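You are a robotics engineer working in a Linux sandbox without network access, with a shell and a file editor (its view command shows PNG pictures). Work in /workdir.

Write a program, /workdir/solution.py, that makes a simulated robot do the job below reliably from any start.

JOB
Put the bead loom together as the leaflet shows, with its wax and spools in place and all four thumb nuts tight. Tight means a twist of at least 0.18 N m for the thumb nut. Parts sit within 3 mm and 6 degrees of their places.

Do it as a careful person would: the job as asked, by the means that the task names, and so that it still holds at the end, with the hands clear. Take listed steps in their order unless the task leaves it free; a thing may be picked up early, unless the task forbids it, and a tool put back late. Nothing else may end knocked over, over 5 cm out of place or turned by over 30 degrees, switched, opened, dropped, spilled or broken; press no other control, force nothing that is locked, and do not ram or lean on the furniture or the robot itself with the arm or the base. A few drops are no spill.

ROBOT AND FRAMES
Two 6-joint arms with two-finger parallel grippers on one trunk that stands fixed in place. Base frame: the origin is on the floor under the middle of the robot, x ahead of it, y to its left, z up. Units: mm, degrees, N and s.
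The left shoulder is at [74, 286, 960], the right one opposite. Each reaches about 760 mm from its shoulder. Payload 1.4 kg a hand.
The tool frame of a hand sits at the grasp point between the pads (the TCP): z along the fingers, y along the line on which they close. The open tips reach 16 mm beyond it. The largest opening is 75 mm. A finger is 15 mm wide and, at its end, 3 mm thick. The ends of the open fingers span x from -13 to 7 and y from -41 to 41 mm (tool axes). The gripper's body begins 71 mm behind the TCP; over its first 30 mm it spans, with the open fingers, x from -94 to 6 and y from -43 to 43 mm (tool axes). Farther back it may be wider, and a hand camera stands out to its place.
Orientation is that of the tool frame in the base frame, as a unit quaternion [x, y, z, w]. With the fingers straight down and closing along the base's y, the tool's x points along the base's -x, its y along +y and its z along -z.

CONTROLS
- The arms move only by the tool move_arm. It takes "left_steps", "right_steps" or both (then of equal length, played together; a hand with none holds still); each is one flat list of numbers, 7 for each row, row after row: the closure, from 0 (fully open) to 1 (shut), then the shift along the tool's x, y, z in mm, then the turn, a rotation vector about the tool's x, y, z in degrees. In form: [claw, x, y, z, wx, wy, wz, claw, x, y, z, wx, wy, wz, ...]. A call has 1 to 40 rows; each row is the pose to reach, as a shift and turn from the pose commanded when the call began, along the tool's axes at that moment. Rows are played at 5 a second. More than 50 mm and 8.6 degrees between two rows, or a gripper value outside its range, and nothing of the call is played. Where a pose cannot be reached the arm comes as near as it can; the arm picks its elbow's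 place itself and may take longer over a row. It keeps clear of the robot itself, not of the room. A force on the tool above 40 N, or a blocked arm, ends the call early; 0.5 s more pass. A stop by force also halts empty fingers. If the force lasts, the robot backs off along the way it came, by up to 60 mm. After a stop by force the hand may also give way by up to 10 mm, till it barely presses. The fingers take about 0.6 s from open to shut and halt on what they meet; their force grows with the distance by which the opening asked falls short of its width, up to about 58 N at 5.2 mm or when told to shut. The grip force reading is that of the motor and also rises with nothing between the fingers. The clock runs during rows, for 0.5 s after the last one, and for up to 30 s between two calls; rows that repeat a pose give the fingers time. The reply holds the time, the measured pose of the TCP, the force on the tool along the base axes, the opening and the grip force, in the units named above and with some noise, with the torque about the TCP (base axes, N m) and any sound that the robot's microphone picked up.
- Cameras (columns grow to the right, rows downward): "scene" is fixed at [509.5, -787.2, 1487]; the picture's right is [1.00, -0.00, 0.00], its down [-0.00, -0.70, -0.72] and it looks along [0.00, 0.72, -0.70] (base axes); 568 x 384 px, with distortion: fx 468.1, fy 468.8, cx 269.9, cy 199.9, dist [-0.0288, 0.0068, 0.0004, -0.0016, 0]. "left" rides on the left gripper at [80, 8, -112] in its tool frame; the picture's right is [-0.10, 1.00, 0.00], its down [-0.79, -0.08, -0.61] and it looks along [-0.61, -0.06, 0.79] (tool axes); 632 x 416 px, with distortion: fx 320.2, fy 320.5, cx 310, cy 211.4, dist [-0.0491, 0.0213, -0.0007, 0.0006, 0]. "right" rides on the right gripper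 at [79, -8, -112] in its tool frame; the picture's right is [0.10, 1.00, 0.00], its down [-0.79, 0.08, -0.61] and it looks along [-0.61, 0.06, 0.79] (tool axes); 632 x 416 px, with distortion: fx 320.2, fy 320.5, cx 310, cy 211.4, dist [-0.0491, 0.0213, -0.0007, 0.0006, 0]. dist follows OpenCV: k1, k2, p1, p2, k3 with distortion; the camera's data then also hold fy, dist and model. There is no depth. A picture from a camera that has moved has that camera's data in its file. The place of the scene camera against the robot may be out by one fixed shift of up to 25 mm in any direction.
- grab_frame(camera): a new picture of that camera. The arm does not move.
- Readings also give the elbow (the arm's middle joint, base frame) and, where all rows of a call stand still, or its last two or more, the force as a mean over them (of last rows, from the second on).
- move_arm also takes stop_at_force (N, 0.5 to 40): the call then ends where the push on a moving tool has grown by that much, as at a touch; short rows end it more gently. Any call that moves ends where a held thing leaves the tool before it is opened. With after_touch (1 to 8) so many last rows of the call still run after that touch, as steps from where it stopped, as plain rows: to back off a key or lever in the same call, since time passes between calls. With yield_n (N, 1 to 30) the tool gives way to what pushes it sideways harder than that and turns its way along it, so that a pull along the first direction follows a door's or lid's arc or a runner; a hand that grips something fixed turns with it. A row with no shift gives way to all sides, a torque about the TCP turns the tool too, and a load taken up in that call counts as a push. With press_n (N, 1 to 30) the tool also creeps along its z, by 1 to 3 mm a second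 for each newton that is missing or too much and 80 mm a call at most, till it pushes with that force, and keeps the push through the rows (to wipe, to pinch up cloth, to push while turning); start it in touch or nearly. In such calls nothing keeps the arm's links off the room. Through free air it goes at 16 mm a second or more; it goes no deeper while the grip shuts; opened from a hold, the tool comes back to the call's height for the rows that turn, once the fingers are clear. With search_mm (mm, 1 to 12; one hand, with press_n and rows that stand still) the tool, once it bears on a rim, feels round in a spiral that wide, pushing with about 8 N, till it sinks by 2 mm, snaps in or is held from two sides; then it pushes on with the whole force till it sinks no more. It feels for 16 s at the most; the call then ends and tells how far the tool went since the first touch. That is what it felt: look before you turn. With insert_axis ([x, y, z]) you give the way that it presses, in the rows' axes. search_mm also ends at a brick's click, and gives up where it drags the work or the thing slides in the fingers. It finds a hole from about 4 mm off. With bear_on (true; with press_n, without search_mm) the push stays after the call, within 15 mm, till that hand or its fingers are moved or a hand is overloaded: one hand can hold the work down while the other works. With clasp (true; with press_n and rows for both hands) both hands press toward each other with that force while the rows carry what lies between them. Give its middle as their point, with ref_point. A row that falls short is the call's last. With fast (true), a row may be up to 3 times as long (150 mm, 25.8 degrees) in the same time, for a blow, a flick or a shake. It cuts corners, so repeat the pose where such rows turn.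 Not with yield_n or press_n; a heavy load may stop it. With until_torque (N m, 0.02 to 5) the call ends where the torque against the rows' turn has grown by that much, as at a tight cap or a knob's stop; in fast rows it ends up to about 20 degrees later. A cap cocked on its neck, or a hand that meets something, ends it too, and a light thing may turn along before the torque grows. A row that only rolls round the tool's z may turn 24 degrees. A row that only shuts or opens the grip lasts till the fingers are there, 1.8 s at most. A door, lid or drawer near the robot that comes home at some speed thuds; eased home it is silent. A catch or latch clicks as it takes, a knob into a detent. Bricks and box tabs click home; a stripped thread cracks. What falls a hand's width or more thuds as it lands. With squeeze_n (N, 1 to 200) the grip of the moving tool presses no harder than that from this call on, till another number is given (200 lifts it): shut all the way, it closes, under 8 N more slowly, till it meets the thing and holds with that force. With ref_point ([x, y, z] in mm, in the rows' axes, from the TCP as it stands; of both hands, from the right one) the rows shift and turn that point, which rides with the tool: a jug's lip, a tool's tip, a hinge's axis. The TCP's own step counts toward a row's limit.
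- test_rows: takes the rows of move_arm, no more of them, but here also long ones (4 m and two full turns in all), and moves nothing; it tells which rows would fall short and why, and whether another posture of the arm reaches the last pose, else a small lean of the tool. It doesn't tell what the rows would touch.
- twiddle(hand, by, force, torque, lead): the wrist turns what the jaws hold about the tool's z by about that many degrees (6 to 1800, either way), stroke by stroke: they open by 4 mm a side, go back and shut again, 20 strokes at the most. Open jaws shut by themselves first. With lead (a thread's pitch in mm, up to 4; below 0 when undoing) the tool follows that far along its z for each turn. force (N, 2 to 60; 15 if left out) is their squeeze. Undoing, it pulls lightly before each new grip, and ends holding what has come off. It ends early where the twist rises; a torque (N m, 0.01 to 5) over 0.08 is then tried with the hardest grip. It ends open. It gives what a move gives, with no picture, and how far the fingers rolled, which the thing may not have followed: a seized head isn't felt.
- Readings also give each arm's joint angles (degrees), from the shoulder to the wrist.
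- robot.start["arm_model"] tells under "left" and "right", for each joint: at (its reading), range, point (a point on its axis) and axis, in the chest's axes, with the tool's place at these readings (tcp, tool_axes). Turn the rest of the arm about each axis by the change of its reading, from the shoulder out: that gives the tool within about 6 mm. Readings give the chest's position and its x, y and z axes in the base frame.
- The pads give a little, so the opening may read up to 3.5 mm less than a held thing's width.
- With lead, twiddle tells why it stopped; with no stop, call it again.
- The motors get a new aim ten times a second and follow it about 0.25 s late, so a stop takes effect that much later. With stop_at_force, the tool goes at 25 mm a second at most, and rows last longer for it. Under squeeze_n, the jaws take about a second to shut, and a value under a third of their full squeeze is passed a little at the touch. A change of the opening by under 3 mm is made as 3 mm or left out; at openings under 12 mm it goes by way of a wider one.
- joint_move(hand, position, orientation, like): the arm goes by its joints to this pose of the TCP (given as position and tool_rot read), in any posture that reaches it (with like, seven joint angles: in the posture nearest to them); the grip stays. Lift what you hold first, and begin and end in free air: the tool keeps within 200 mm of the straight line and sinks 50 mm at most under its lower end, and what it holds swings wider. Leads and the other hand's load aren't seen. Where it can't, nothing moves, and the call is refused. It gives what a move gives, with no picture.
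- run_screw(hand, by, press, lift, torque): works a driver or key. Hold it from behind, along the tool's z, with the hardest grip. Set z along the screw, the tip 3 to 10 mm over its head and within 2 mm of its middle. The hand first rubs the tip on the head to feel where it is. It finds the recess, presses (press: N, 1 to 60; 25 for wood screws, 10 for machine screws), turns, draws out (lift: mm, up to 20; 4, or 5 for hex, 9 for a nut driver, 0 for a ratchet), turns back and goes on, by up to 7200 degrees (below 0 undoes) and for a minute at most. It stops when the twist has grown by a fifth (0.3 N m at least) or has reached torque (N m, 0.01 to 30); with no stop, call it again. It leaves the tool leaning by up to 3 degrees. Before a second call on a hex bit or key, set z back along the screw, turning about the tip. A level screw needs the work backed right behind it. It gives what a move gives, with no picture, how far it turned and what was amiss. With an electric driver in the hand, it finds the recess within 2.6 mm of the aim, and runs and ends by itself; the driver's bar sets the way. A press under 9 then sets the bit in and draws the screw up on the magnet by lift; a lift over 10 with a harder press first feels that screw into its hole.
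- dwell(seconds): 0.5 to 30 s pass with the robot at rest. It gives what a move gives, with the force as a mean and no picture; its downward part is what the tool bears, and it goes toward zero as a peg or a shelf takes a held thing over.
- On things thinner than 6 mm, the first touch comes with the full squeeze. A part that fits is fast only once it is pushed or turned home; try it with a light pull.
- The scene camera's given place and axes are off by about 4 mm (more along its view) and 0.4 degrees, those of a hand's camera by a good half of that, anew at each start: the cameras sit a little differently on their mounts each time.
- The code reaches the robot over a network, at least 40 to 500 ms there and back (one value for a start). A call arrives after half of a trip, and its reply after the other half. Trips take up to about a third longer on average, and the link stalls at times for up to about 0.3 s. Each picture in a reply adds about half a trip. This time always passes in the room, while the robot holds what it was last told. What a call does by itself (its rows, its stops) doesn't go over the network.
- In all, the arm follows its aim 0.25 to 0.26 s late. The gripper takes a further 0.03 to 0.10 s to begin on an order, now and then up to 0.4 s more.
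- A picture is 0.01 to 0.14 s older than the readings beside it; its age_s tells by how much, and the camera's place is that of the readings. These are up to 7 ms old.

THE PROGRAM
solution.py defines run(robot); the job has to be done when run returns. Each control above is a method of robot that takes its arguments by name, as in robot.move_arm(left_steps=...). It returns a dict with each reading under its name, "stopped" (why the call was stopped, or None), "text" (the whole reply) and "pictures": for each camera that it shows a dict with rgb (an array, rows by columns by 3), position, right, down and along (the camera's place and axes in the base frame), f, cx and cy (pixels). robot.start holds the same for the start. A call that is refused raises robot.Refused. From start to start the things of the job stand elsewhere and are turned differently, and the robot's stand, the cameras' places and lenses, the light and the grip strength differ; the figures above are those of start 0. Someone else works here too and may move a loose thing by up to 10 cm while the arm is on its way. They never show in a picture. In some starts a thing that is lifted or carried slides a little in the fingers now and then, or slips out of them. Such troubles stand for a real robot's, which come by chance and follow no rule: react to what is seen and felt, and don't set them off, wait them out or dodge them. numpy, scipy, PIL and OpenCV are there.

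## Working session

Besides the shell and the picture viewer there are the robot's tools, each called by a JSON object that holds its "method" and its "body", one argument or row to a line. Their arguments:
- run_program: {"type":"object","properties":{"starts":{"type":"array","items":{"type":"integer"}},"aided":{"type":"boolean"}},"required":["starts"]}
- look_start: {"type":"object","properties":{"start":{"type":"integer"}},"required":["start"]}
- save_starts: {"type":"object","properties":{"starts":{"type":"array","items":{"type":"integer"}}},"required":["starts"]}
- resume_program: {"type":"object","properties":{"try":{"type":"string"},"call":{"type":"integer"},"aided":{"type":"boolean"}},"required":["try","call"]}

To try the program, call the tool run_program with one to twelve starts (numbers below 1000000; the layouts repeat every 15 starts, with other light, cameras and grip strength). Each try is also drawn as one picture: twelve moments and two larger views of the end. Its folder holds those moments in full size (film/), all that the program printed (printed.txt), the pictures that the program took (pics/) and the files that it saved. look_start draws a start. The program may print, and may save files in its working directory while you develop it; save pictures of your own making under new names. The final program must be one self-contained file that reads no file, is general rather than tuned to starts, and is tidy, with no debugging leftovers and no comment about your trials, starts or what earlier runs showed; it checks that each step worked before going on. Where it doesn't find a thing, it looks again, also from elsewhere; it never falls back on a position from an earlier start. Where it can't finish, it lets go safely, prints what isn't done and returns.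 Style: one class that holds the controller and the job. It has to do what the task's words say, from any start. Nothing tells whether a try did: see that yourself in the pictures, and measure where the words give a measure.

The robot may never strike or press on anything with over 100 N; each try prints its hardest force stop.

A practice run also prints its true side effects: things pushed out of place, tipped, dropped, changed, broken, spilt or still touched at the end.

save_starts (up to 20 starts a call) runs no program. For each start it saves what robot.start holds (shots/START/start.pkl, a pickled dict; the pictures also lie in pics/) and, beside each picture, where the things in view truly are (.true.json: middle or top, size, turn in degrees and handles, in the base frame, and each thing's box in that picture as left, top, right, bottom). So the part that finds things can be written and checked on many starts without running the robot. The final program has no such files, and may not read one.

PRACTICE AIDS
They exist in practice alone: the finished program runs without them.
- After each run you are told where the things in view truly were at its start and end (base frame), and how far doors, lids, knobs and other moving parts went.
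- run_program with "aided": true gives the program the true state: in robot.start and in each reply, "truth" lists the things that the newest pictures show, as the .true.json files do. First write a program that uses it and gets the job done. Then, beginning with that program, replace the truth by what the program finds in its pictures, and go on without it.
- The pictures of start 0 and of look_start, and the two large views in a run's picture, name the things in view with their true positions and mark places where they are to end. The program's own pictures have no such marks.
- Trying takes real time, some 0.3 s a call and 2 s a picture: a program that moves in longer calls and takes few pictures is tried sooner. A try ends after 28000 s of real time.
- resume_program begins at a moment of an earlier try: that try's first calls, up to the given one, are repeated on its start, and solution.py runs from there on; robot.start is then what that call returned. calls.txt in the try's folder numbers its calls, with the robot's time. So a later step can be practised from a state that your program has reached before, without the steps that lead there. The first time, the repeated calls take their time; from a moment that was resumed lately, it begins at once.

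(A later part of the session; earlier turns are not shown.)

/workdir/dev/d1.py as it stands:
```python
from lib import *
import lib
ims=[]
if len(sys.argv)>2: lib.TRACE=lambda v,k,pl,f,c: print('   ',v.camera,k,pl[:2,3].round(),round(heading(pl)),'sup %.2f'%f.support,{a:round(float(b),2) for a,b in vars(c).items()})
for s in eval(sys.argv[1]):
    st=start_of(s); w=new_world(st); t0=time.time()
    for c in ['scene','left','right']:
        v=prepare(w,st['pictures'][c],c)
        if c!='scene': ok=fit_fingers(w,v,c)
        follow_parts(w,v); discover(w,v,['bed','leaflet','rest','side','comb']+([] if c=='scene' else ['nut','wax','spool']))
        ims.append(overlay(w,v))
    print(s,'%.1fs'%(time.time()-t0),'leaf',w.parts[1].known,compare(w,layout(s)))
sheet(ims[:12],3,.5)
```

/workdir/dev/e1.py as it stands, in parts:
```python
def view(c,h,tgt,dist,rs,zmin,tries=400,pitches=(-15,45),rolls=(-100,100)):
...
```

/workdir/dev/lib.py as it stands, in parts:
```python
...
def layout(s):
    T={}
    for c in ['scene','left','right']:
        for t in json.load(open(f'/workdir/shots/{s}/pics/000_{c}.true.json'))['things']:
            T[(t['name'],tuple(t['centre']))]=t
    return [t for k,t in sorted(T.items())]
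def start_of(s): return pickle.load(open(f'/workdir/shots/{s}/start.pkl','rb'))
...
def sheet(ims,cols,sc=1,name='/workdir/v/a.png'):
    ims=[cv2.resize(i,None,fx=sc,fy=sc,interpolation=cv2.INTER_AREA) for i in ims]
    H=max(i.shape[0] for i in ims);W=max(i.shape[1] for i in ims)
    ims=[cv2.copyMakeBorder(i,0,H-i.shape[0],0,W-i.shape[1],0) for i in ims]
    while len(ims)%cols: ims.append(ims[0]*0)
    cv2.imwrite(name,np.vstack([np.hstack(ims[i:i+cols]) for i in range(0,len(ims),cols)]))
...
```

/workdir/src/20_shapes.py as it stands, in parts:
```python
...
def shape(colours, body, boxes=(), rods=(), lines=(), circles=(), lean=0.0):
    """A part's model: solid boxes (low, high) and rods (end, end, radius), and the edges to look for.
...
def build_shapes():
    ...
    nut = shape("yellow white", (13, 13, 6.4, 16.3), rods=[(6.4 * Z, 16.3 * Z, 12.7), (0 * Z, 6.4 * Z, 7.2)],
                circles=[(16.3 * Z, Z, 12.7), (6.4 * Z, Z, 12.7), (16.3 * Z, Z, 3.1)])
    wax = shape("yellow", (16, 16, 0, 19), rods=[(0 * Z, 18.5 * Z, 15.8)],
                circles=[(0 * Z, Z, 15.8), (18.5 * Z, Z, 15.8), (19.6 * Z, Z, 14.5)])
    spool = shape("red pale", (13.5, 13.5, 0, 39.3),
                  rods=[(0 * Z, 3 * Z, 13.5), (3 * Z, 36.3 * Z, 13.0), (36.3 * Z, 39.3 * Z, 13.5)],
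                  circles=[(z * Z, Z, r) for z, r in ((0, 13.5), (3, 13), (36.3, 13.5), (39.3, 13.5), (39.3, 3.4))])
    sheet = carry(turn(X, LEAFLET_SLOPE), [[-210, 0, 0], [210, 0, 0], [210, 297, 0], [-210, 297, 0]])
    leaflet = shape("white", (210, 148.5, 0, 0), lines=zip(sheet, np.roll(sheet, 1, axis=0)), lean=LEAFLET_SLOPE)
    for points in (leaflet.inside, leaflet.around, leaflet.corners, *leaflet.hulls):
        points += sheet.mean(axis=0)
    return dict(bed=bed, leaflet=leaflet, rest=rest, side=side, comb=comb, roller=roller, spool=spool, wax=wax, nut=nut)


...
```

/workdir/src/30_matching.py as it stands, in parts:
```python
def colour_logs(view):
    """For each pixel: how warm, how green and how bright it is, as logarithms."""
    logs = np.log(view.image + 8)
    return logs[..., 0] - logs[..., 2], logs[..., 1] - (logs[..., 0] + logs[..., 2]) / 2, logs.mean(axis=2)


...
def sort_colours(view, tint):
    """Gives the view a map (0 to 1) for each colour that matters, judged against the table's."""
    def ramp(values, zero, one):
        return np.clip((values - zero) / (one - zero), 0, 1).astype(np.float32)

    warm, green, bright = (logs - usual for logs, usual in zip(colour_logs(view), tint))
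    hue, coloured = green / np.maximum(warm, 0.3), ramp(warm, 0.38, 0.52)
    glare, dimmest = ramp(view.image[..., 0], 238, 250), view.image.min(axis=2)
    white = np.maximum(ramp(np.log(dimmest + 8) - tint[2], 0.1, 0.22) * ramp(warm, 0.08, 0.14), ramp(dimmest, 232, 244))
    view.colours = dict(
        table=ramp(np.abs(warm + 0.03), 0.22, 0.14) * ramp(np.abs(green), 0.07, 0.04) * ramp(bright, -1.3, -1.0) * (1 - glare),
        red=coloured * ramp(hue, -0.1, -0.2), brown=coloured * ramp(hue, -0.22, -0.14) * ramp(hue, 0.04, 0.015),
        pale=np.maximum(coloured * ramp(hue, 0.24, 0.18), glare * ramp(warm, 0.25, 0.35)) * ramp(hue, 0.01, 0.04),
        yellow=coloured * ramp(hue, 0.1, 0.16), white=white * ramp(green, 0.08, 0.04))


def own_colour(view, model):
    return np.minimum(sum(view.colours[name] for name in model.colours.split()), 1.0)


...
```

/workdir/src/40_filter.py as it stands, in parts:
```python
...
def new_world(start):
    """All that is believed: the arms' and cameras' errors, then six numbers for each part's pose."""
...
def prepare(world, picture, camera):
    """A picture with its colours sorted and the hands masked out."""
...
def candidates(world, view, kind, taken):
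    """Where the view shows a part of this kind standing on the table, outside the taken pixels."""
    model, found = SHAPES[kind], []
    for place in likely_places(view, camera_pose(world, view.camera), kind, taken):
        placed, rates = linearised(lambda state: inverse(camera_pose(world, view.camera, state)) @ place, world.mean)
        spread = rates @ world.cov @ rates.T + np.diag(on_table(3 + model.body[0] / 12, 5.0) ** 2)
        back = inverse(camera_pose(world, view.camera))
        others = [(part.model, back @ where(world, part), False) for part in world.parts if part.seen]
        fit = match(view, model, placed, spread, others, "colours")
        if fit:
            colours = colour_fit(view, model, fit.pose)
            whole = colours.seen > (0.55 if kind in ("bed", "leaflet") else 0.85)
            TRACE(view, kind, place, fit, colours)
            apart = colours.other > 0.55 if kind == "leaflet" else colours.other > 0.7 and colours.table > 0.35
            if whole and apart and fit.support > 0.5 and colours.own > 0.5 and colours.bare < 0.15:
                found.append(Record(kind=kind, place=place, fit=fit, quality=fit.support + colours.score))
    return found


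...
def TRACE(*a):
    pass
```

View /workdir/v/a.png

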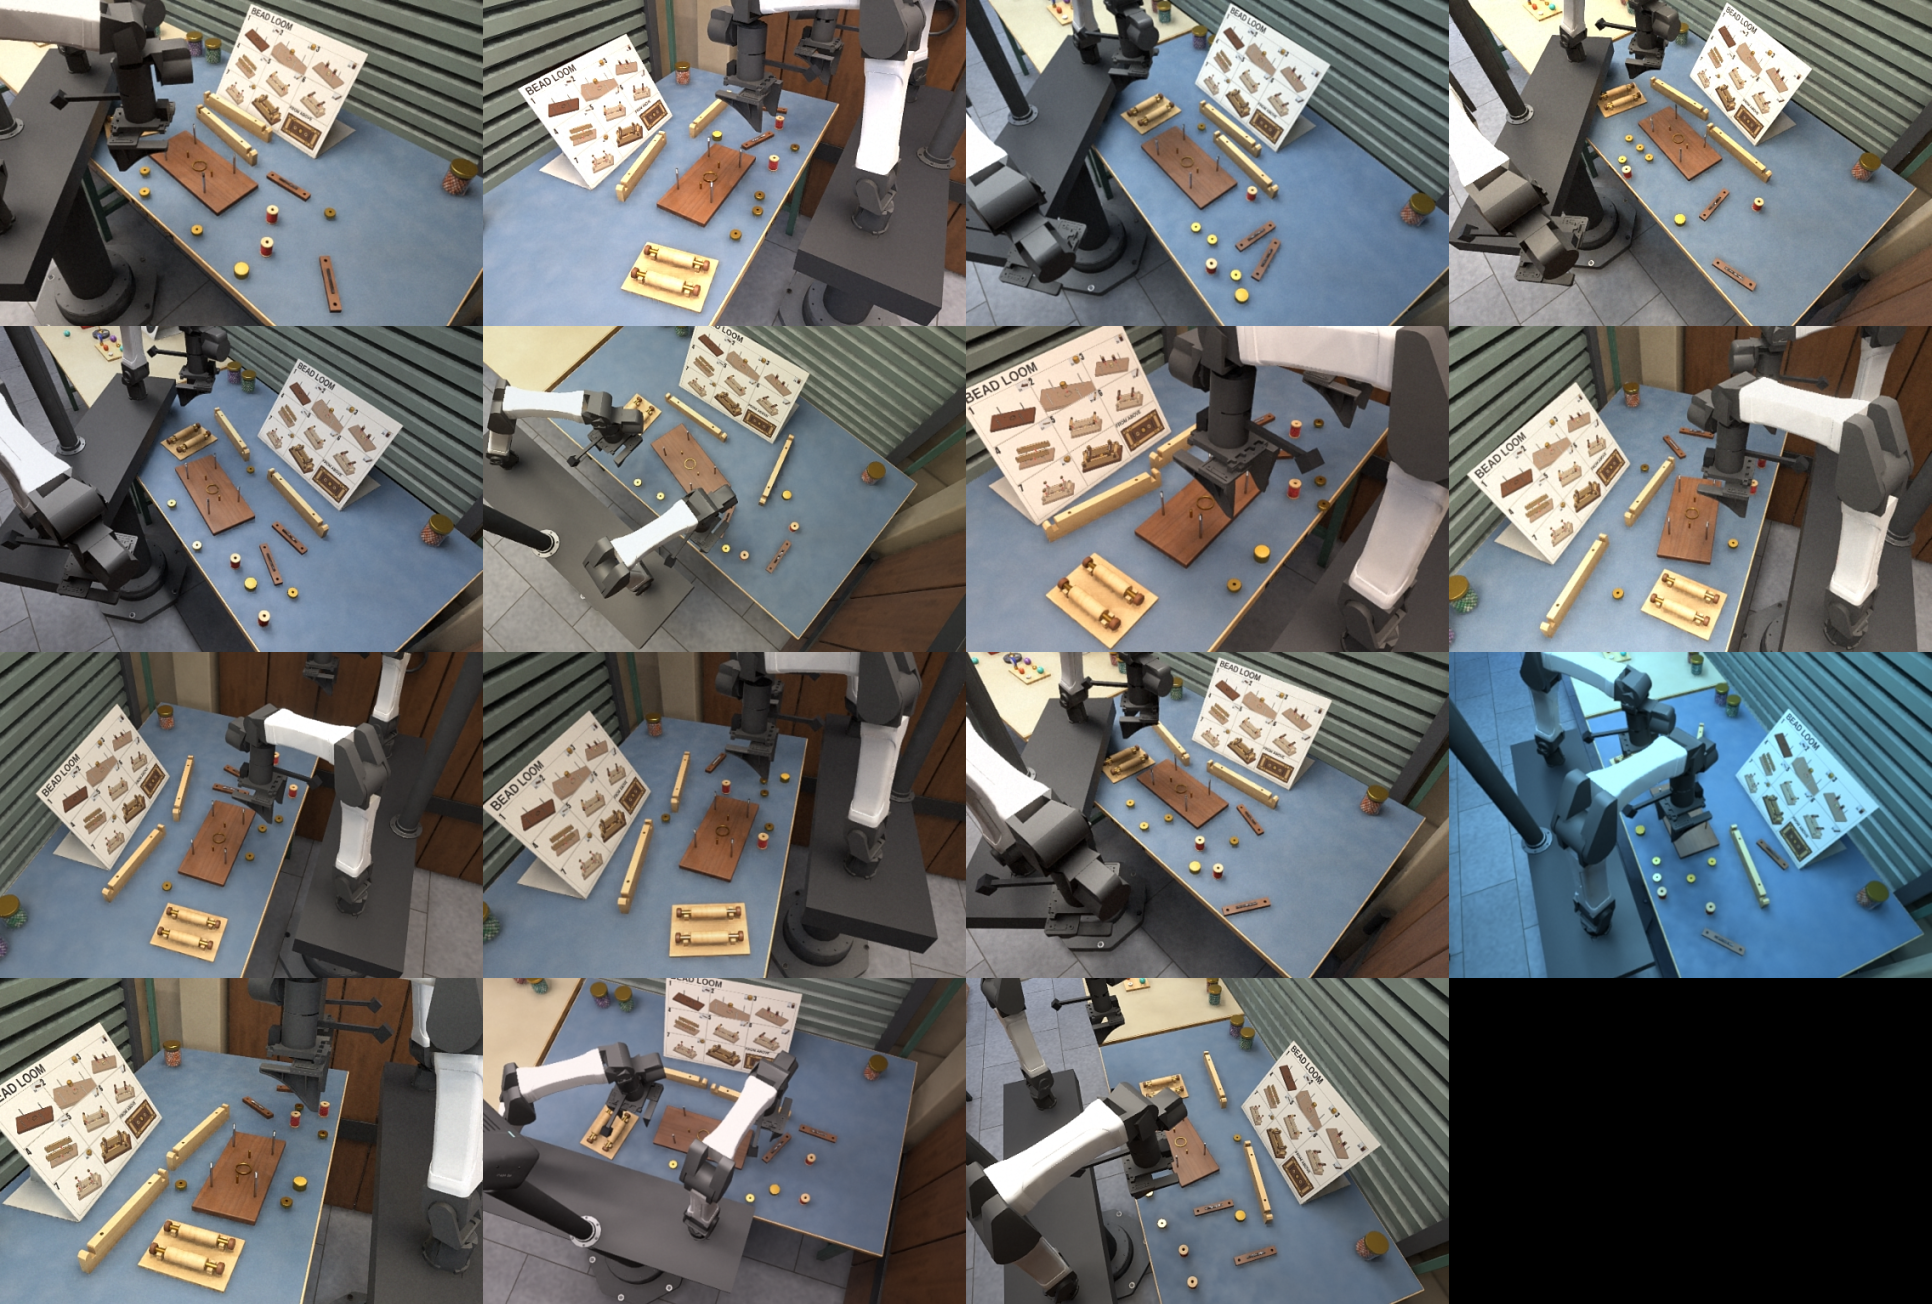

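```bash
cd /workdir/dev && python3 d1.py "[5,8,11,14,13,3]" t | grep -E "leaf"; python3 - <<'E'
from lib import *
ims=[]
for s in (5,8,11,14,13,3):
    st=start_of(s); w=new_world(st); v=prepare(w,st['pictures']['scene'],'scene')
    warm,green,bright=(l-u for l,u in zip(colour_logs(v),w.tints['scene']))
    ims.append(np.dstack([v.colours['table'],v.colours['white'],v.colours['pale']])*255)
sheet([i.astype(np.uint8) for i in ims],3,1)
E
```

```text
    scene leaflet [ 778. -126.] -50 sup 0.20 {'score': 0.31, 'seen': 0.95, 'own': 0.46, 'bare': 0.11, 'other': 0.85, 'table': 0.31}
5 4.1s leaf False bed:0.8 side:1.2 side:1.8 comb:1.7 comb:0.9 spool:1.5 nut:2.2 nut:1.5 nut:0.7 nut:1.5 | missing ['rest', 'wax', 'roller', 'roller', 'spool'] extra []
    scene leaflet [ 825. -175.] -40 sup 0.29 {'score': 0.28, 'seen': 1.0, 'own': 0.57, 'bare': 0.05, 'other': 0.73, 'table': 0.11}
    scene leaflet [ 394. -401.] -10 sup 0.28 {'score': 0.33, 'seen': 1.0, 'own': 0.41, 'bare': 0.09, 'other': 0.95, 'table': 0.14}
    scene leaflet [791. 241.] -160 sup 0.06 {'score': 0.25, 'seen': 1.0, 'own': 0.3, 'bare': 0.15, 'other': 0.89, 'table': 0.36}
8 4.1s leaf False bed:0.7 rest:1.8 side:2.0 side:1.9 spool:2.4 wax:1.2 nut:0.9 nut:0.5 nut:1.0 | missing ['comb', 'comb', 'nut', 'roller', 'roller', 'spool'] extra []
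    scene leaflet [ 734. -171.] -60 sup 0.16 {'score': 0.26, 'seen': 1.0, 'own': 0.35, 'bare': 0.11, 'other': 0.89, 'table': 0.23}
11 4.8s leaf False bed:1.6 side:0.8 comb:1.2 comb:1.2 spool:1.1 wax:1.9 nut:1.1 nut:1.0 nut:0.4 nut:0.0 | missing ['side', 'rest', 'roller', 'roller', 'spool'] extra []
    scene leaflet [ 788. -135.] -30 sup 0.13 {'score': 0.29, 'seen': 1.0, 'own': 0.44, 'bare': 0.2, 'other': 0.87, 'table': 0.27}
14 4.9s leaf False bed:2.4 side:5.4 comb:3.4 comb:0.6 spool:2.0 spool:3.3 wax:2.2 nut:3.4 nut:1.1 nut:1.4 | missing ['side', 'rest', 'nut', 'roller', 'roller'] extra []
    scene leaflet [ 651. -287.] -80 sup 0.57 {'score': 0.45, 'seen': 0.82, 'own': 0.7, 'bare': 0.0, 'other': 0.85, 'table': 0.28}
13 4.5s leaf True bed:1.2 comb:2.3 comb:0.6 spool:2.4 nut:2.2 nut:1.2 nut:1.4 | missing ['side', 'side', 'rest', 'wax', 'nut', 'roller', 'roller', 'spool'] extra []
    scene leaflet [628. 197.] -50 sup 0.69 {'score': 0.36, 'seen': 0.95, 'own': 0.71, 'bare': 0.0, 'other': 0.67, 'table': 0.17}
    scene leaflet [678. 498.] -150 sup 0.23 {'score': 0.2, 'seen': 1.0, 'own': 0.45, 'bare': 0.0, 'other': 0.68, 'table': 0.18}
3 3.7s leaf True bed:0.9 rest:1.2 side:0.4 comb:0.7 comb:1.2 spool:0.2 wax:1.1 nut:0.6 nut:0.4 nut:0.8 nut:0.5 | missing ['side', 'roller', 'roller', 'spool'] extra []
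```

View /workdir/v/a.png

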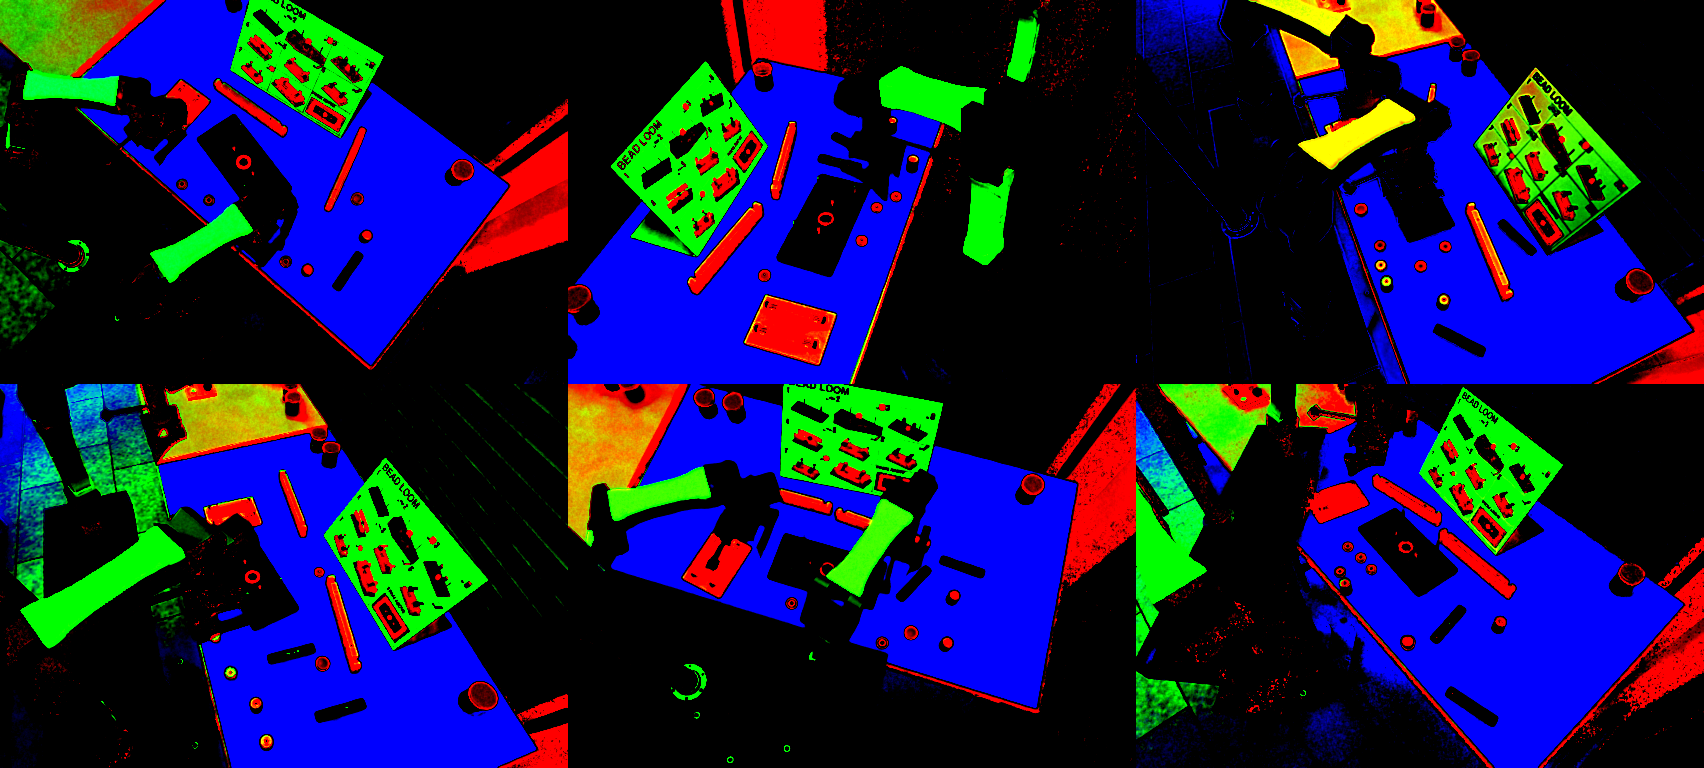

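```bash
cd /workdir && python3 - <<'E'
s=open('src/30_matching.py').read()
s=s.replace('''yellow=coloured * ramp(hue, 0.1, 0.16), white=white * ramp(green, 0.08, 0.04))
''','''yellow=coloured * ramp(hue, 0.1, 0.16), white=white * ramp(green, 0.08, 0.04))
    blank = cv2.morphologyEx((view.colours["white"] > 0.5).astype(np.uint8), cv2.MORPH_CLOSE, np.ones((5, 5), np.uint8))
    view.colours["print"] = np.zeros_like(white)
    for outline in cv2.findContours(blank, cv2.RETR_EXTERNAL, cv2.CHAIN_APPROX_SIMPLE)[0]:
        cv2.fillConvexPoly(view.colours["print"], cv2.convexHull(outline), 1.0)
''')
open('src/30_matching.py','w').write(s)
s=open('src/20_shapes.py').read()
s=s.replace('leaflet = shape("white",','leaflet = shape("print",')
open('src/20_shapes.py','w').write(s)
E
cd dev; python3 d1.py "range(15)" t | grep -E "leaf" | cut -c1-170
```

```text
    scene leaflet [657. 142.] -50 sup 0.66 {'score': 0.62, 'seen': 0.95, 'own': 1.0, 'bare': 0.0, 'other': 0.76, 'table': 0.24}
0 3.1s leaf True bed:1.3 side:0.8 side:1.9 comb:1.9 comb:0.7 spool:1.2 spool:1.1 wax:3.0 nut:0.4 nut:0.4 nut:1.0 | missing ['rest', 'nut', 'roller', 'roller'] extra []
    scene leaflet [762. 224.] -90 sup 0.66 {'score': 0.53, 'seen': 1.0, 'own': 1.0, 'bare': 0.0, 'other': 0.59, 'table': 0.36}
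    scene leaflet [  53. -124.] -100 sup 0.18 {'score': 0.22, 'seen': 1.0, 'own': 0.66, 'bare': 0.02, 'other': 0.59, 'table': 0.01}
1 4.3s leaf True bed:1.1 rest:1.1 side:0.5 comb:1.4 spool:0.3 spool:2.0 wax:1.0 nut:1.0 nut:0.5 nut:1.7 nut:1.5 | missing ['comb', 'side', 'roller', 'roller'] extra []
    scene leaflet [558. 243.] -40 sup 0.70 {'score': 0.57, 'seen': 0.95, 'own': 1.0, 'bare': 0.0, 'other': 0.71, 'table': 0.15}
2 3.1s leaf True bed:1.4 rest:1.6 side:0.4 side:1.3 comb:0.2 comb:1.1 | missing ['wax', 'nut', 'nut', 'nut', 'nut', 'roller', 'roller', 'spool', 'spool'] extra []
    scene leaflet [628. 197.] -50 sup 0.69 {'score': 0.54, 'seen': 0.95, 'own': 1.0, 'bare': 0.0, 'other': 0.67, 'table': 0.17}
3 3.3s leaf True bed:0.9 rest:1.2 side:0.5 comb:0.7 comb:1.1 spool:0.3 wax:1.1 nut:0.4 nut:0.5 nut:0.8 nut:0.6 | missing ['side', 'roller', 'roller', 'spool'] extra []
    scene leaflet [667. 170.] -40 sup 0.73 {'score': 0.55, 'seen': 1.0, 'own': 1.0, 'bare': 0.0, 'other': 0.68, 'table': 0.15}
4 3.7s leaf True bed:2.3 rest:1.3 side:1.1 side:1.8 comb:3.4 comb:2.5 spool:5.4 spool:4.5 wax:4.9 nut:3.9 nut:1.2 nut:4.6 nut:32.0 | missing ['nut', 'roller', 'roller'] e
    scene leaflet [732. -71.] -80 sup 0.53 {'score': 0.52, 'seen': 0.91, 'own': 0.83, 'bare': 0.16, 'other': 0.75, 'table': 0.65}
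    scene leaflet [314. 394.] -50 sup 0.20 {'score': 0.09, 'seen': 0.86, 'own': 0.71, 'bare': 0.15, 'other': 0.37, 'table': 0.17}
5 3.9s leaf False bed:0.8 side:1.2 side:1.8 comb:1.7 comb:0.9 spool:1.5 nut:2.2 nut:1.5 nut:0.7 nut:1.5 | missing ['rest', 'wax', 'roller', 'roller', 'spool'] extra []
    scene leaflet [706. 191.] -90 sup 0.66 {'score': 0.37, 'seen': 0.86, 'own': 1.0, 'bare': 0.0, 'other': 0.47, 'table': 0.13}
6 4.5s leaf False bed:1.6 rest:2.8 comb:0.3 comb:1.9 spool:0.5 spool:1.4 wax:1.1 nut:1.4 nut:1.0 nut:0.7 nut:1.6 | missing ['side', 'side', 'roller', 'roller'] extra []
    scene leaflet [735.  80.] -90 sup 0.62 {'score': 0.62, 'seen': 1.0, 'own': 1.0, 'bare': 0.0, 'other': 0.73, 'table': 0.31}
    scene leaflet [ 160. -433.] -180 sup 0.22 {'score': 0.18, 'seen': 0.82, 'own': 0.36, 'bare': 0.0, 'other': 0.83, 'table': 0.06}
7 3.1s leaf True bed:1.1 rest:1.8 side:1.2 side:0.8 comb:1.2 comb:0.6 spool:0.1 spool:1.5 wax:0.5 nut:1.1 nut:1.0 nut:0.8 | missing ['nut', 'roller', 'roller'] extra []
    scene leaflet [736. 111.] -90 sup 0.68 {'score': 0.49, 'seen': 1.0, 'own': 1.0, 'bare': 0.0, 'other': 0.59, 'table': 0.18}
    scene leaflet [ 370. -379.] -10 sup 0.25 {'score': 0.35, 'seen': 1.0, 'own': 0.52, 'bare': 0.07, 'other': 0.86, 'table': 0.14}
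8 3.1s leaf True bed:0.7 rest:1.2 side:1.5 side:1.9 spool:2.0 wax:1.2 nut:0.9 nut:0.9 nut:0.5 | missing ['comb', 'comb', 'nut', 'roller', 'roller', 'spool'] extra []
    scene leaflet [680. 275.] -90 sup 0.58 {'score': 0.48, 'seen': 0.95, 'own': 1.0, 'bare': 0.0, 'other': 0.57, 'table': 0.19}
9 3.0s leaf True bed:1.5 rest:0.4 side:1.1 side:1.0 comb:2.0 spool:1.6 wax:1.3 nut:0.9 nut:0.8 nut:0.9 nut:1.2 | missing ['comb', 'roller', 'roller', 'spool'] extra []
    scene leaflet [692. 169.] -40 sup 0.76 {'score': 0.86, 'seen': 1.0, 'own': 1.0, 'bare': 0.0, 'other': 1.0, 'table': 0.45}
10 4.0s leaf True bed:1.3 rest:1.8 side:0.6 comb:0.5 comb:0.7 spool:0.3 wax:1.0 nut:0.3 nut:0.7 nut:0.6 | missing ['side', 'nut', 'roller', 'roller', 'spool'] extra []
    scene leaflet [ 698. -139.] -90 sup 0.66 {'score': 0.78, 'seen': 1.0, 'own': 0.89, 'bare': 0.0, 'other': 1.0, 'table': 0.41}
    scene leaflet [425. 651.] -180 sup 0.30 {'score': 0.31, 'seen': 1.0, 'own': 0.73, 'bare': 0.0, 'other': 0.59, 'table': 0.18}
    scene leaflet [645. 651.] -180 sup 0.28 {'score': 0.28, 'seen': 0.82, 'own': 0.77, 'bare': 0.0, 'other': 0.61, 'table': 0.02}
11 4.7s leaf True bed:1.7 side:0.7 comb:1.5 comb:0.3 spool:1.2 wax:2.0 nut:1.1 nut:0.9 nut:0.5 nut:0.1 | missing ['side', 'rest', 'roller', 'roller', 'spool'] extra []
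    scene leaflet [761.  84.] -90 sup 0.62 {'score': 0.43, 'seen': 0.91, 'own': 1.0, 'bare': 0.0, 'other': 0.55, 'table': 0.15}
12 3.2s leaf False bed:0.8 rest:1.9 side:1.9 side:0.5 comb:1.1 comb:2.4 spool:0.6 spool:1.2 wax:1.0 nut:1.3 nut:1.2 nut:1.5 nut:1.4 | missing ['roller', 'roller'] extra [
    scene leaflet [348. 336.] -50 sup 0.18 {'score': 0.34, 'seen': 0.68, 'own': 0.84, 'bare': 0.13, 'other': 0.6, 'table': 0.4}
    scene leaflet [ 599. -210.] -80 sup 0.57 {'score': 0.52, 'seen': 0.82, 'own': 1.0, 'bare': 0.0, 'other': 0.67, 'table': 0.28}
13 4.5s leaf True bed:1.2 comb:2.2 comb:0.7 spool:2.3 nut:2.1 nut:1.2 nut:1.3 | missing ['side', 'side', 'rest', 'wax', 'nut', 'roller', 'roller', 'spool'] extra []
    scene leaflet [747. -69.] -80 sup 0.62 {'score': 0.41, 'seen': 1.0, 'own': 0.82, 'bare': 0.19, 'other': 0.64, 'table': 0.46}
14 4.6s leaf False bed:2.4 side:5.4 comb:3.4 comb:0.6 spool:2.0 spool:3.3 wax:2.2 nut:3.4 nut:1.1 nut:1.4 | missing ['side', 'rest', 'nut', 'roller', 'roller'] extra []
```

```bash
cd /workdir && python3 - <<'E'
s=open('src/40_filter.py').read()
old=s[s.index('            whole = colours.seen'):s.index('                found.append(Record(kind=kind, place=place')]
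new='''            whole = colours.seen > (0.55 if kind in ("bed", "leaflet") else 0.85)
            TRACE(view, kind, place, fit, colours)
            apart = kind == "leaflet" or (colours.other > 0.7 and colours.table > 0.35 and colours.bare < 0.15)
            if whole and apart and fit.support > 0.5 and colours.own > 0.5:
'''
s=s.replace(old,new)
open('src/40_filter.py','w').write(s)
s=open('src/30_matching.py').read()
s=s.replace('''    blank = cv2.morph''','''    view.colours["table"] *= 1 - view.colours["white"]
    blank = cv2.morph''')
open('src/30_matching.py','w').write(s)
E
cd dev; python3 d1.py "[5,14,6,4]" t | grep -E "leaf|nut" | cut -c1-190; python3 d1.py "[4]" > /dev/null; python3 - <<'E'
from lib import *
print([(t['name'],t['centre']) for t in layout(4)])
E
```

```text
    scene leaflet [732. -71.] -80 sup 0.53 {'score': 0.52, 'seen': 0.91, 'own': 0.83, 'bare': 0.16, 'other': 0.75, 'table': 0.65}
    scene leaflet [314. 394.] -50 sup 0.20 {'score': 0.13, 'seen': 0.86, 'own': 0.76, 'bare': 0.12, 'other': 0.37, 'table': 0.17}
    left nut [ 311. -303.] 0 sup 0.75 {'score': 0.96, 'seen': 1.0, 'own': 0.98, 'bare': 0.0, 'other': 1.0, 'table': 0.91}
    left nut [ 321. -127.] 0 sup 0.79 {'score': 1.0, 'seen': 1.0, 'own': 1.0, 'bare': 0.0, 'other': 1.0, 'table': 1.0}
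    left nut [302. -35.] 0 sup 0.82 {'score': 1.0, 'seen': 1.0, 'own': 1.0, 'bare': 0.0, 'other': 1.0, 'table': 1.0}
    left nut [391. 195.] 0 sup 0.25 {'score': 0.51, 'seen': 1.0, 'own': 0.71, 'bare': 0.04, 'other': 0.79, 'table': 0.48}
    left nut [ 621. -468.] 0 sup 0.33 {'score': 0.33, 'seen': 1.0, 'own': 0.98, 'bare': 0.0, 'other': 0.46, 'table': 0.0}
    left nut [462. 199.] 0 sup 0.18 {'score': 0.41, 'seen': 0.79, 'own': 0.95, 'bare': 0.0, 'other': 0.63, 'table': 0.09}
    left nut [395. 152.] 0 sup 0.15 {'score': 0.45, 'seen': 1.0, 'own': 0.88, 'bare': 0.0, 'other': 0.62, 'table': 0.29}
    right nut [ 331. -418.] 0 sup 0.81 {'score': 1.0, 'seen': 1.0, 'own': 1.0, 'bare': 0.0, 'other': 1.0, 'table': 1.0}
    right nut [396.  89.] 0 sup 0.23 {'score': 0.57, 'seen': 1.0, 'own': 0.59, 'bare': 0.01, 'other': 0.93, 'table': 0.57}
    right nut [539.  93.] 0 sup 0.18 {'score': 0.59, 'seen': 1.0, 'own': 0.76, 'bare': 0.03, 'other': 0.89, 'table': 0.38}
    right nut [397. 144.] 0 sup 0.24 {'score': 0.5, 'seen': 1.0, 'own': 0.81, 'bare': 0.0, 'other': 0.77, 'table': 0.16}
    right nut [526. 211.] 0 sup 0.24 {'score': 0.41, 'seen': 1.0, 'own': 0.58, 'bare': 0.0, 'other': 0.81, 'table': 0.32}
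    right nut [538. 148.] 0 sup 0.26 {'score': 0.45, 'seen': 1.0, 'own': 0.74, 'bare': 0.0, 'other': 0.8, 'table': 0.07}
    right nut [495. 210.] 0 sup 0.18 {'score': 0.39, 'seen': 1.0, 'own': 0.54, 'bare': 0.0, 'other': 0.85, 'table': 0.18}
5 4.1s leaf True bed:0.9 side:1.3 side:1.6 comb:1.8 comb:0.9 spool:1.5 nut:2.3 nut:1.5 nut:0.7 nut:1.5 | missing ['rest', 'wax', 'roller', 'roller', 'spool'] extra []
    scene leaflet [747. -69.] -80 sup 0.61 {'score': 0.36, 'seen': 1.0, 'own': 0.77, 'bare': 0.22, 'other': 0.64, 'table': 0.45}
    left nut [302.  93.] 0 sup 0.67 {'score': 0.69, 'seen': 0.86, 'own': 0.96, 'bare': 0.0, 'other': 0.83, 'table': 0.83}
    left nut [423. 364.] 0 sup 0.31 {'score': 0.34, 'seen': 1.0, 'own': 0.38, 'bare': 0.0, 'other': 0.99, 'table': 0.0}
    left nut [522. 357.] 0 sup 0.42 {'score': 0.25, 'seen': 1.0, 'own': 0.17, 'bare': 0.0, 'other': 0.95, 'table': 0.32}
    left nut [ 693. -143.] 0 sup 0.26 {'score': 0.51, 'seen': 1.0, 'own': 0.82, 'bare': 0.0, 'other': 0.81, 'table': 0.08}
    left nut [ 686. -166.] 0 sup 0.32 {'score': 0.43, 'seen': 0.86, 'own': 0.86, 'bare': 0.04, 'other': 0.71, 'table': 0.26}
    right nut [ 320. -192.] 0 sup 0.77 {'score': 0.96, 'seen': 1.0, 'own': 1.0, 'bare': 0.0, 'other': 1.0, 'table': 0.83}
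    right nut [303. -81.] 0 sup 0.75 {'score': 0.82, 'seen': 1.0, 'own': 0.92, 'bare': 0.0, 'other': 1.0, 'table': 0.47}
    right nut [ 670. -255.] 0 sup 0.28 {'score': 0.5, 'seen': 1.0, 'own': 0.62, 'bare': 0.0, 'other': 0.95, 'table': 0.13}
    right nut [ 541. -242.] 0 sup 0.32 {'score': 0.58, 'seen': 1.0, 'own': 1.0, 'bare': 0.0, 'other': 0.64, 'table': 0.39}
    right nut [ 678. -195.] 0 sup 0.18 {'score': 0.47, 'seen': 1.0, 'own': 0.76, 'bare': 0.0, 'other': 0.77, 'table': 0.2}
    right nut [ 692. -126.] 0 sup 0.22 {'score': 0.29, 'seen': 1.0, 'own': 0.54, 'bare': 0.28, 'other': 0.74, 'table': 0.5}
    right nut [726. 459.] 0 sup 0.30 {'score': 0.42, 'seen': 1.0, 'own': 0.59, 'bare': 0.01, 'other': 0.85, 'table': 0.23}
14 4.9s leaf True bed:3.0 comb:0.9 spool:1.8 spool:3.5 wax:2.5 nut:3.7 nut:0.7 nut:1.5 | missing ['comb', 'side', 'side', 'rest', 'nut', 'roller', 'roller'] extra []
    scene leaflet [706. 191.] -90 sup 0.66 {'score': 0.37, 'seen': 0.86, 'own': 1.0, 'bare': 0.0, 'other': 0.47, 'table': 0.13}
    left nut [293. 274.] 0 sup 0.82 {'score': 0.99, 'seen': 1.0, 'own': 1.0, 'bare': 0.0, 'other': 1.0, 'table': 0.95}
    left nut [260. -11.] 0 sup 0.76 {'score': 0.86, 'seen': 1.0, 'own': 0.98, 'bare': 0.0, 'other': 1.0, 'table': 0.5}
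    left nut [302. -75.] 0 sup 0.70 {'score': 0.53, 'seen': 0.61, 'own': 0.94, 'bare': 0.0, 'other': 0.9, 'table': 0.87}
    left nut [293. 176.] 0 sup 0.31 {'score': 0.43, 'seen': 1.0, 'own': 1.0, 'bare': 0.0, 'other': 0.48, 'table': 0.3}
    left nut [ 957. -444.] 0 sup 0.56 {'score': 0.2, 'seen': 1.0, 'own': 0.9, 'bare': 0.0, 'other': 0.36, 'table': 0.0}
    left nut [642. 174.] 0 sup 0.26 {'score': 0.25, 'seen': 0.96, 'own': 0.58, 'bare': 0.0, 'other': 0.7, 'table': 0.03}
    right nut [306. -76.] 0 sup 0.83 {'score': 1.0, 'seen': 1.0, 'own': 1.0, 'bare': 0.0, 'other': 1.0, 'table': 1.0}
    right nut [ 415. -276.] 0 sup 0.74 {'score': 0.99, 'seen': 1.0, 'own': 0.98, 'bare': 0.0, 'other': 1.0, 'table': 1.0}
    right nut [521. 505.] 0 sup 0.18 {'score': 0.63, 'seen': 1.0, 'own': 0.71, 'bare': 0.03, 'other': 0.95, 'table': 0.47}
    right nut [457. 502.] 0 sup 0.31 {'score': 0.27, 'seen': 1.0, 'own': 0.54, 'bare': 0.0, 'other': 0.75, 'table': 0.03}
    right nut [495. 504.] 0 sup 0.24 {'score': 0.38, 'seen': 1.0, 'own': 0.62, 'bare': 0.0, 'other': 0.81, 'table': 0.08}
    right nut [766. 763.] 0 sup 0.45 {'score': 0.39, 'seen': 1.0, 'own': 0.38, 'bare': 0.07, 'other': 0.97, 'table': 0.36}
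    right nut [ 467. -211.] 0 sup 0.44 {'score': 0.28, 'seen': 1.0, 'own': 0.19, 'bare': 0.0, 'other': 1.0, 'table': 0.2}
6 4.7s leaf True bed:1.6 rest:2.3 comb:0.3 comb:2.0 spool:0.5 spool:1.4 wax:1.1 nut:1.4 nut:0.9 nut:0.6 nut:1.7 | missing ['side', 'side', 'roller', 'roller'] extra []
    scene leaflet [667. 170.] -40 sup 0.73 {'score': 0.55, 'seen': 1.0, 'own': 1.0, 'bare': 0.0, 'other': 0.68, 'table': 0.15}
    left nut [289. -75.] 0 sup 0.78 {'score': 1.0, 'seen': 1.0, 'own': 1.0, 'bare': 0.0, 'other': 1.0, 'table': 1.0}
    left nut [502. 115.] 0 sup 0.78 {'score': 0.98, 'seen': 1.0, 'own': 0.98, 'bare': 0.0, 'other': 1.0, 'table': 0.96}
    left nut [ 402. -212.] 0 sup 0.79 {'score': 0.88, 'seen': 1.0, 'own': 0.9, 'bare': 0.0, 'other': 0.96, 'table': 0.88}
    left nut [ 545. -282.] 0 sup 0.51 {'score': 0.46, 'seen': 1.0, 'own': 0.76, 'bare': 0.0, 'other': 0.82, 'table': 0.02}
    left nut [ 573. -307.] 0 sup 0.30 {'score': 0.25, 'seen': 1.0, 'own': 1.0, 'bare': 0.0, 'other': 0.33, 'table': 0.01}
    left nut [560. 238.] 0 sup 0.28 {'score': 0.41, 'seen': 0.71, 'own': 0.72, 'bare': 0.0, 'other': 0.8, 'table': 0.3}
    left nut [ 643. -431.] 0 sup 0.56 {'score': 0.31, 'seen': 1.0, 'own': 0.31, 'bare': 0.0, 'other': 1.0, 'table': 0.02}
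    right nut [266. -53.] 0 sup 0.77 {'score': 0.89, 'seen': 1.0, 'own': 1.0, 'bare': 0.0, 'other': 0.92, 'table': 0.78}
    right nut [484. 141.] 0 sup 0.73 {'score': 0.91, 'seen': 1.0, 'own': 1.0, 'bare': 0.0, 'other': 1.0, 'table': 0.63}
    right nut [ 383. -187.] 0 sup 0.76 {'score': 0.62, 'seen': 0.64, 'own': 0.98, 'bare': 0.0, 'other': 0.89, 'table': 0.77}
    right nut [ 536. -280.] 0 sup 0.40 {'score': 0.47, 'seen': 0.86, 'own': 0.81, 'bare': 0.0, 'other': 0.71, 'table': 0.53}
    right nut [588. 175.] 0 sup 0.16 {'score': 0.33, 'seen': 1.0, 'own': 0.35, 'bare': 0.21, 'other': 0.93, 'table': 0.52}
    right nut [248. -18.] 0 sup 0.74 {'score': 0.81, 'seen': 1.0, 'own': 1.0, 'bare': 0.0, 'other': 0.86, 'table': 0.67}
    right nut [472. 116.] 0 sup 0.71 {'score': 0.89, 'seen': 1.0, 'own': 0.96, 'bare': 0.0, 'other': 1.0, 'table': 0.64}
4 3.8s leaf True bed:2.3 rest:1.3 side:1.1 side:1.8 comb:3.4 comb:2.5 spool:5.4 spool:4.5 wax:4.9 nut:3.9 nut:1.2 nut:4.6 nut:32.0 | missing ['nut', 'roller', 'roller'] extra []
[('comb bar', [614.0, -227.0, 749.0]), ('comb bar', [657.0, -134.0, 749.0]), ('loom bed', [404.0, -9.0, 784.0]), ('loom side', [410.0, 271.0, 763.0]), ('loom side', [664.0, -8.0, 763.0]), ('roller rest', [265.0, 217.0, 753.0]), ('thread wax', [570.0, -300.0, 750.0]), ('thumb nut', [292.0, -82.0, 748.0]), ('thumb nut', [406.0, -214.0, 748.0]), ('thumb nut', [508.0, 108.0, 748.0]), ('thumb nut', [679.0, -303.0, 748.0]), ('warp roller', [242.0, 235.0, 763.0]), ('warp roller', [290.0, 199.0, 763.0]), ('warp spool', [520.0, -247.0, 760.0]), ('warp spool', [615.0, -386.0, 760.0])]
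```

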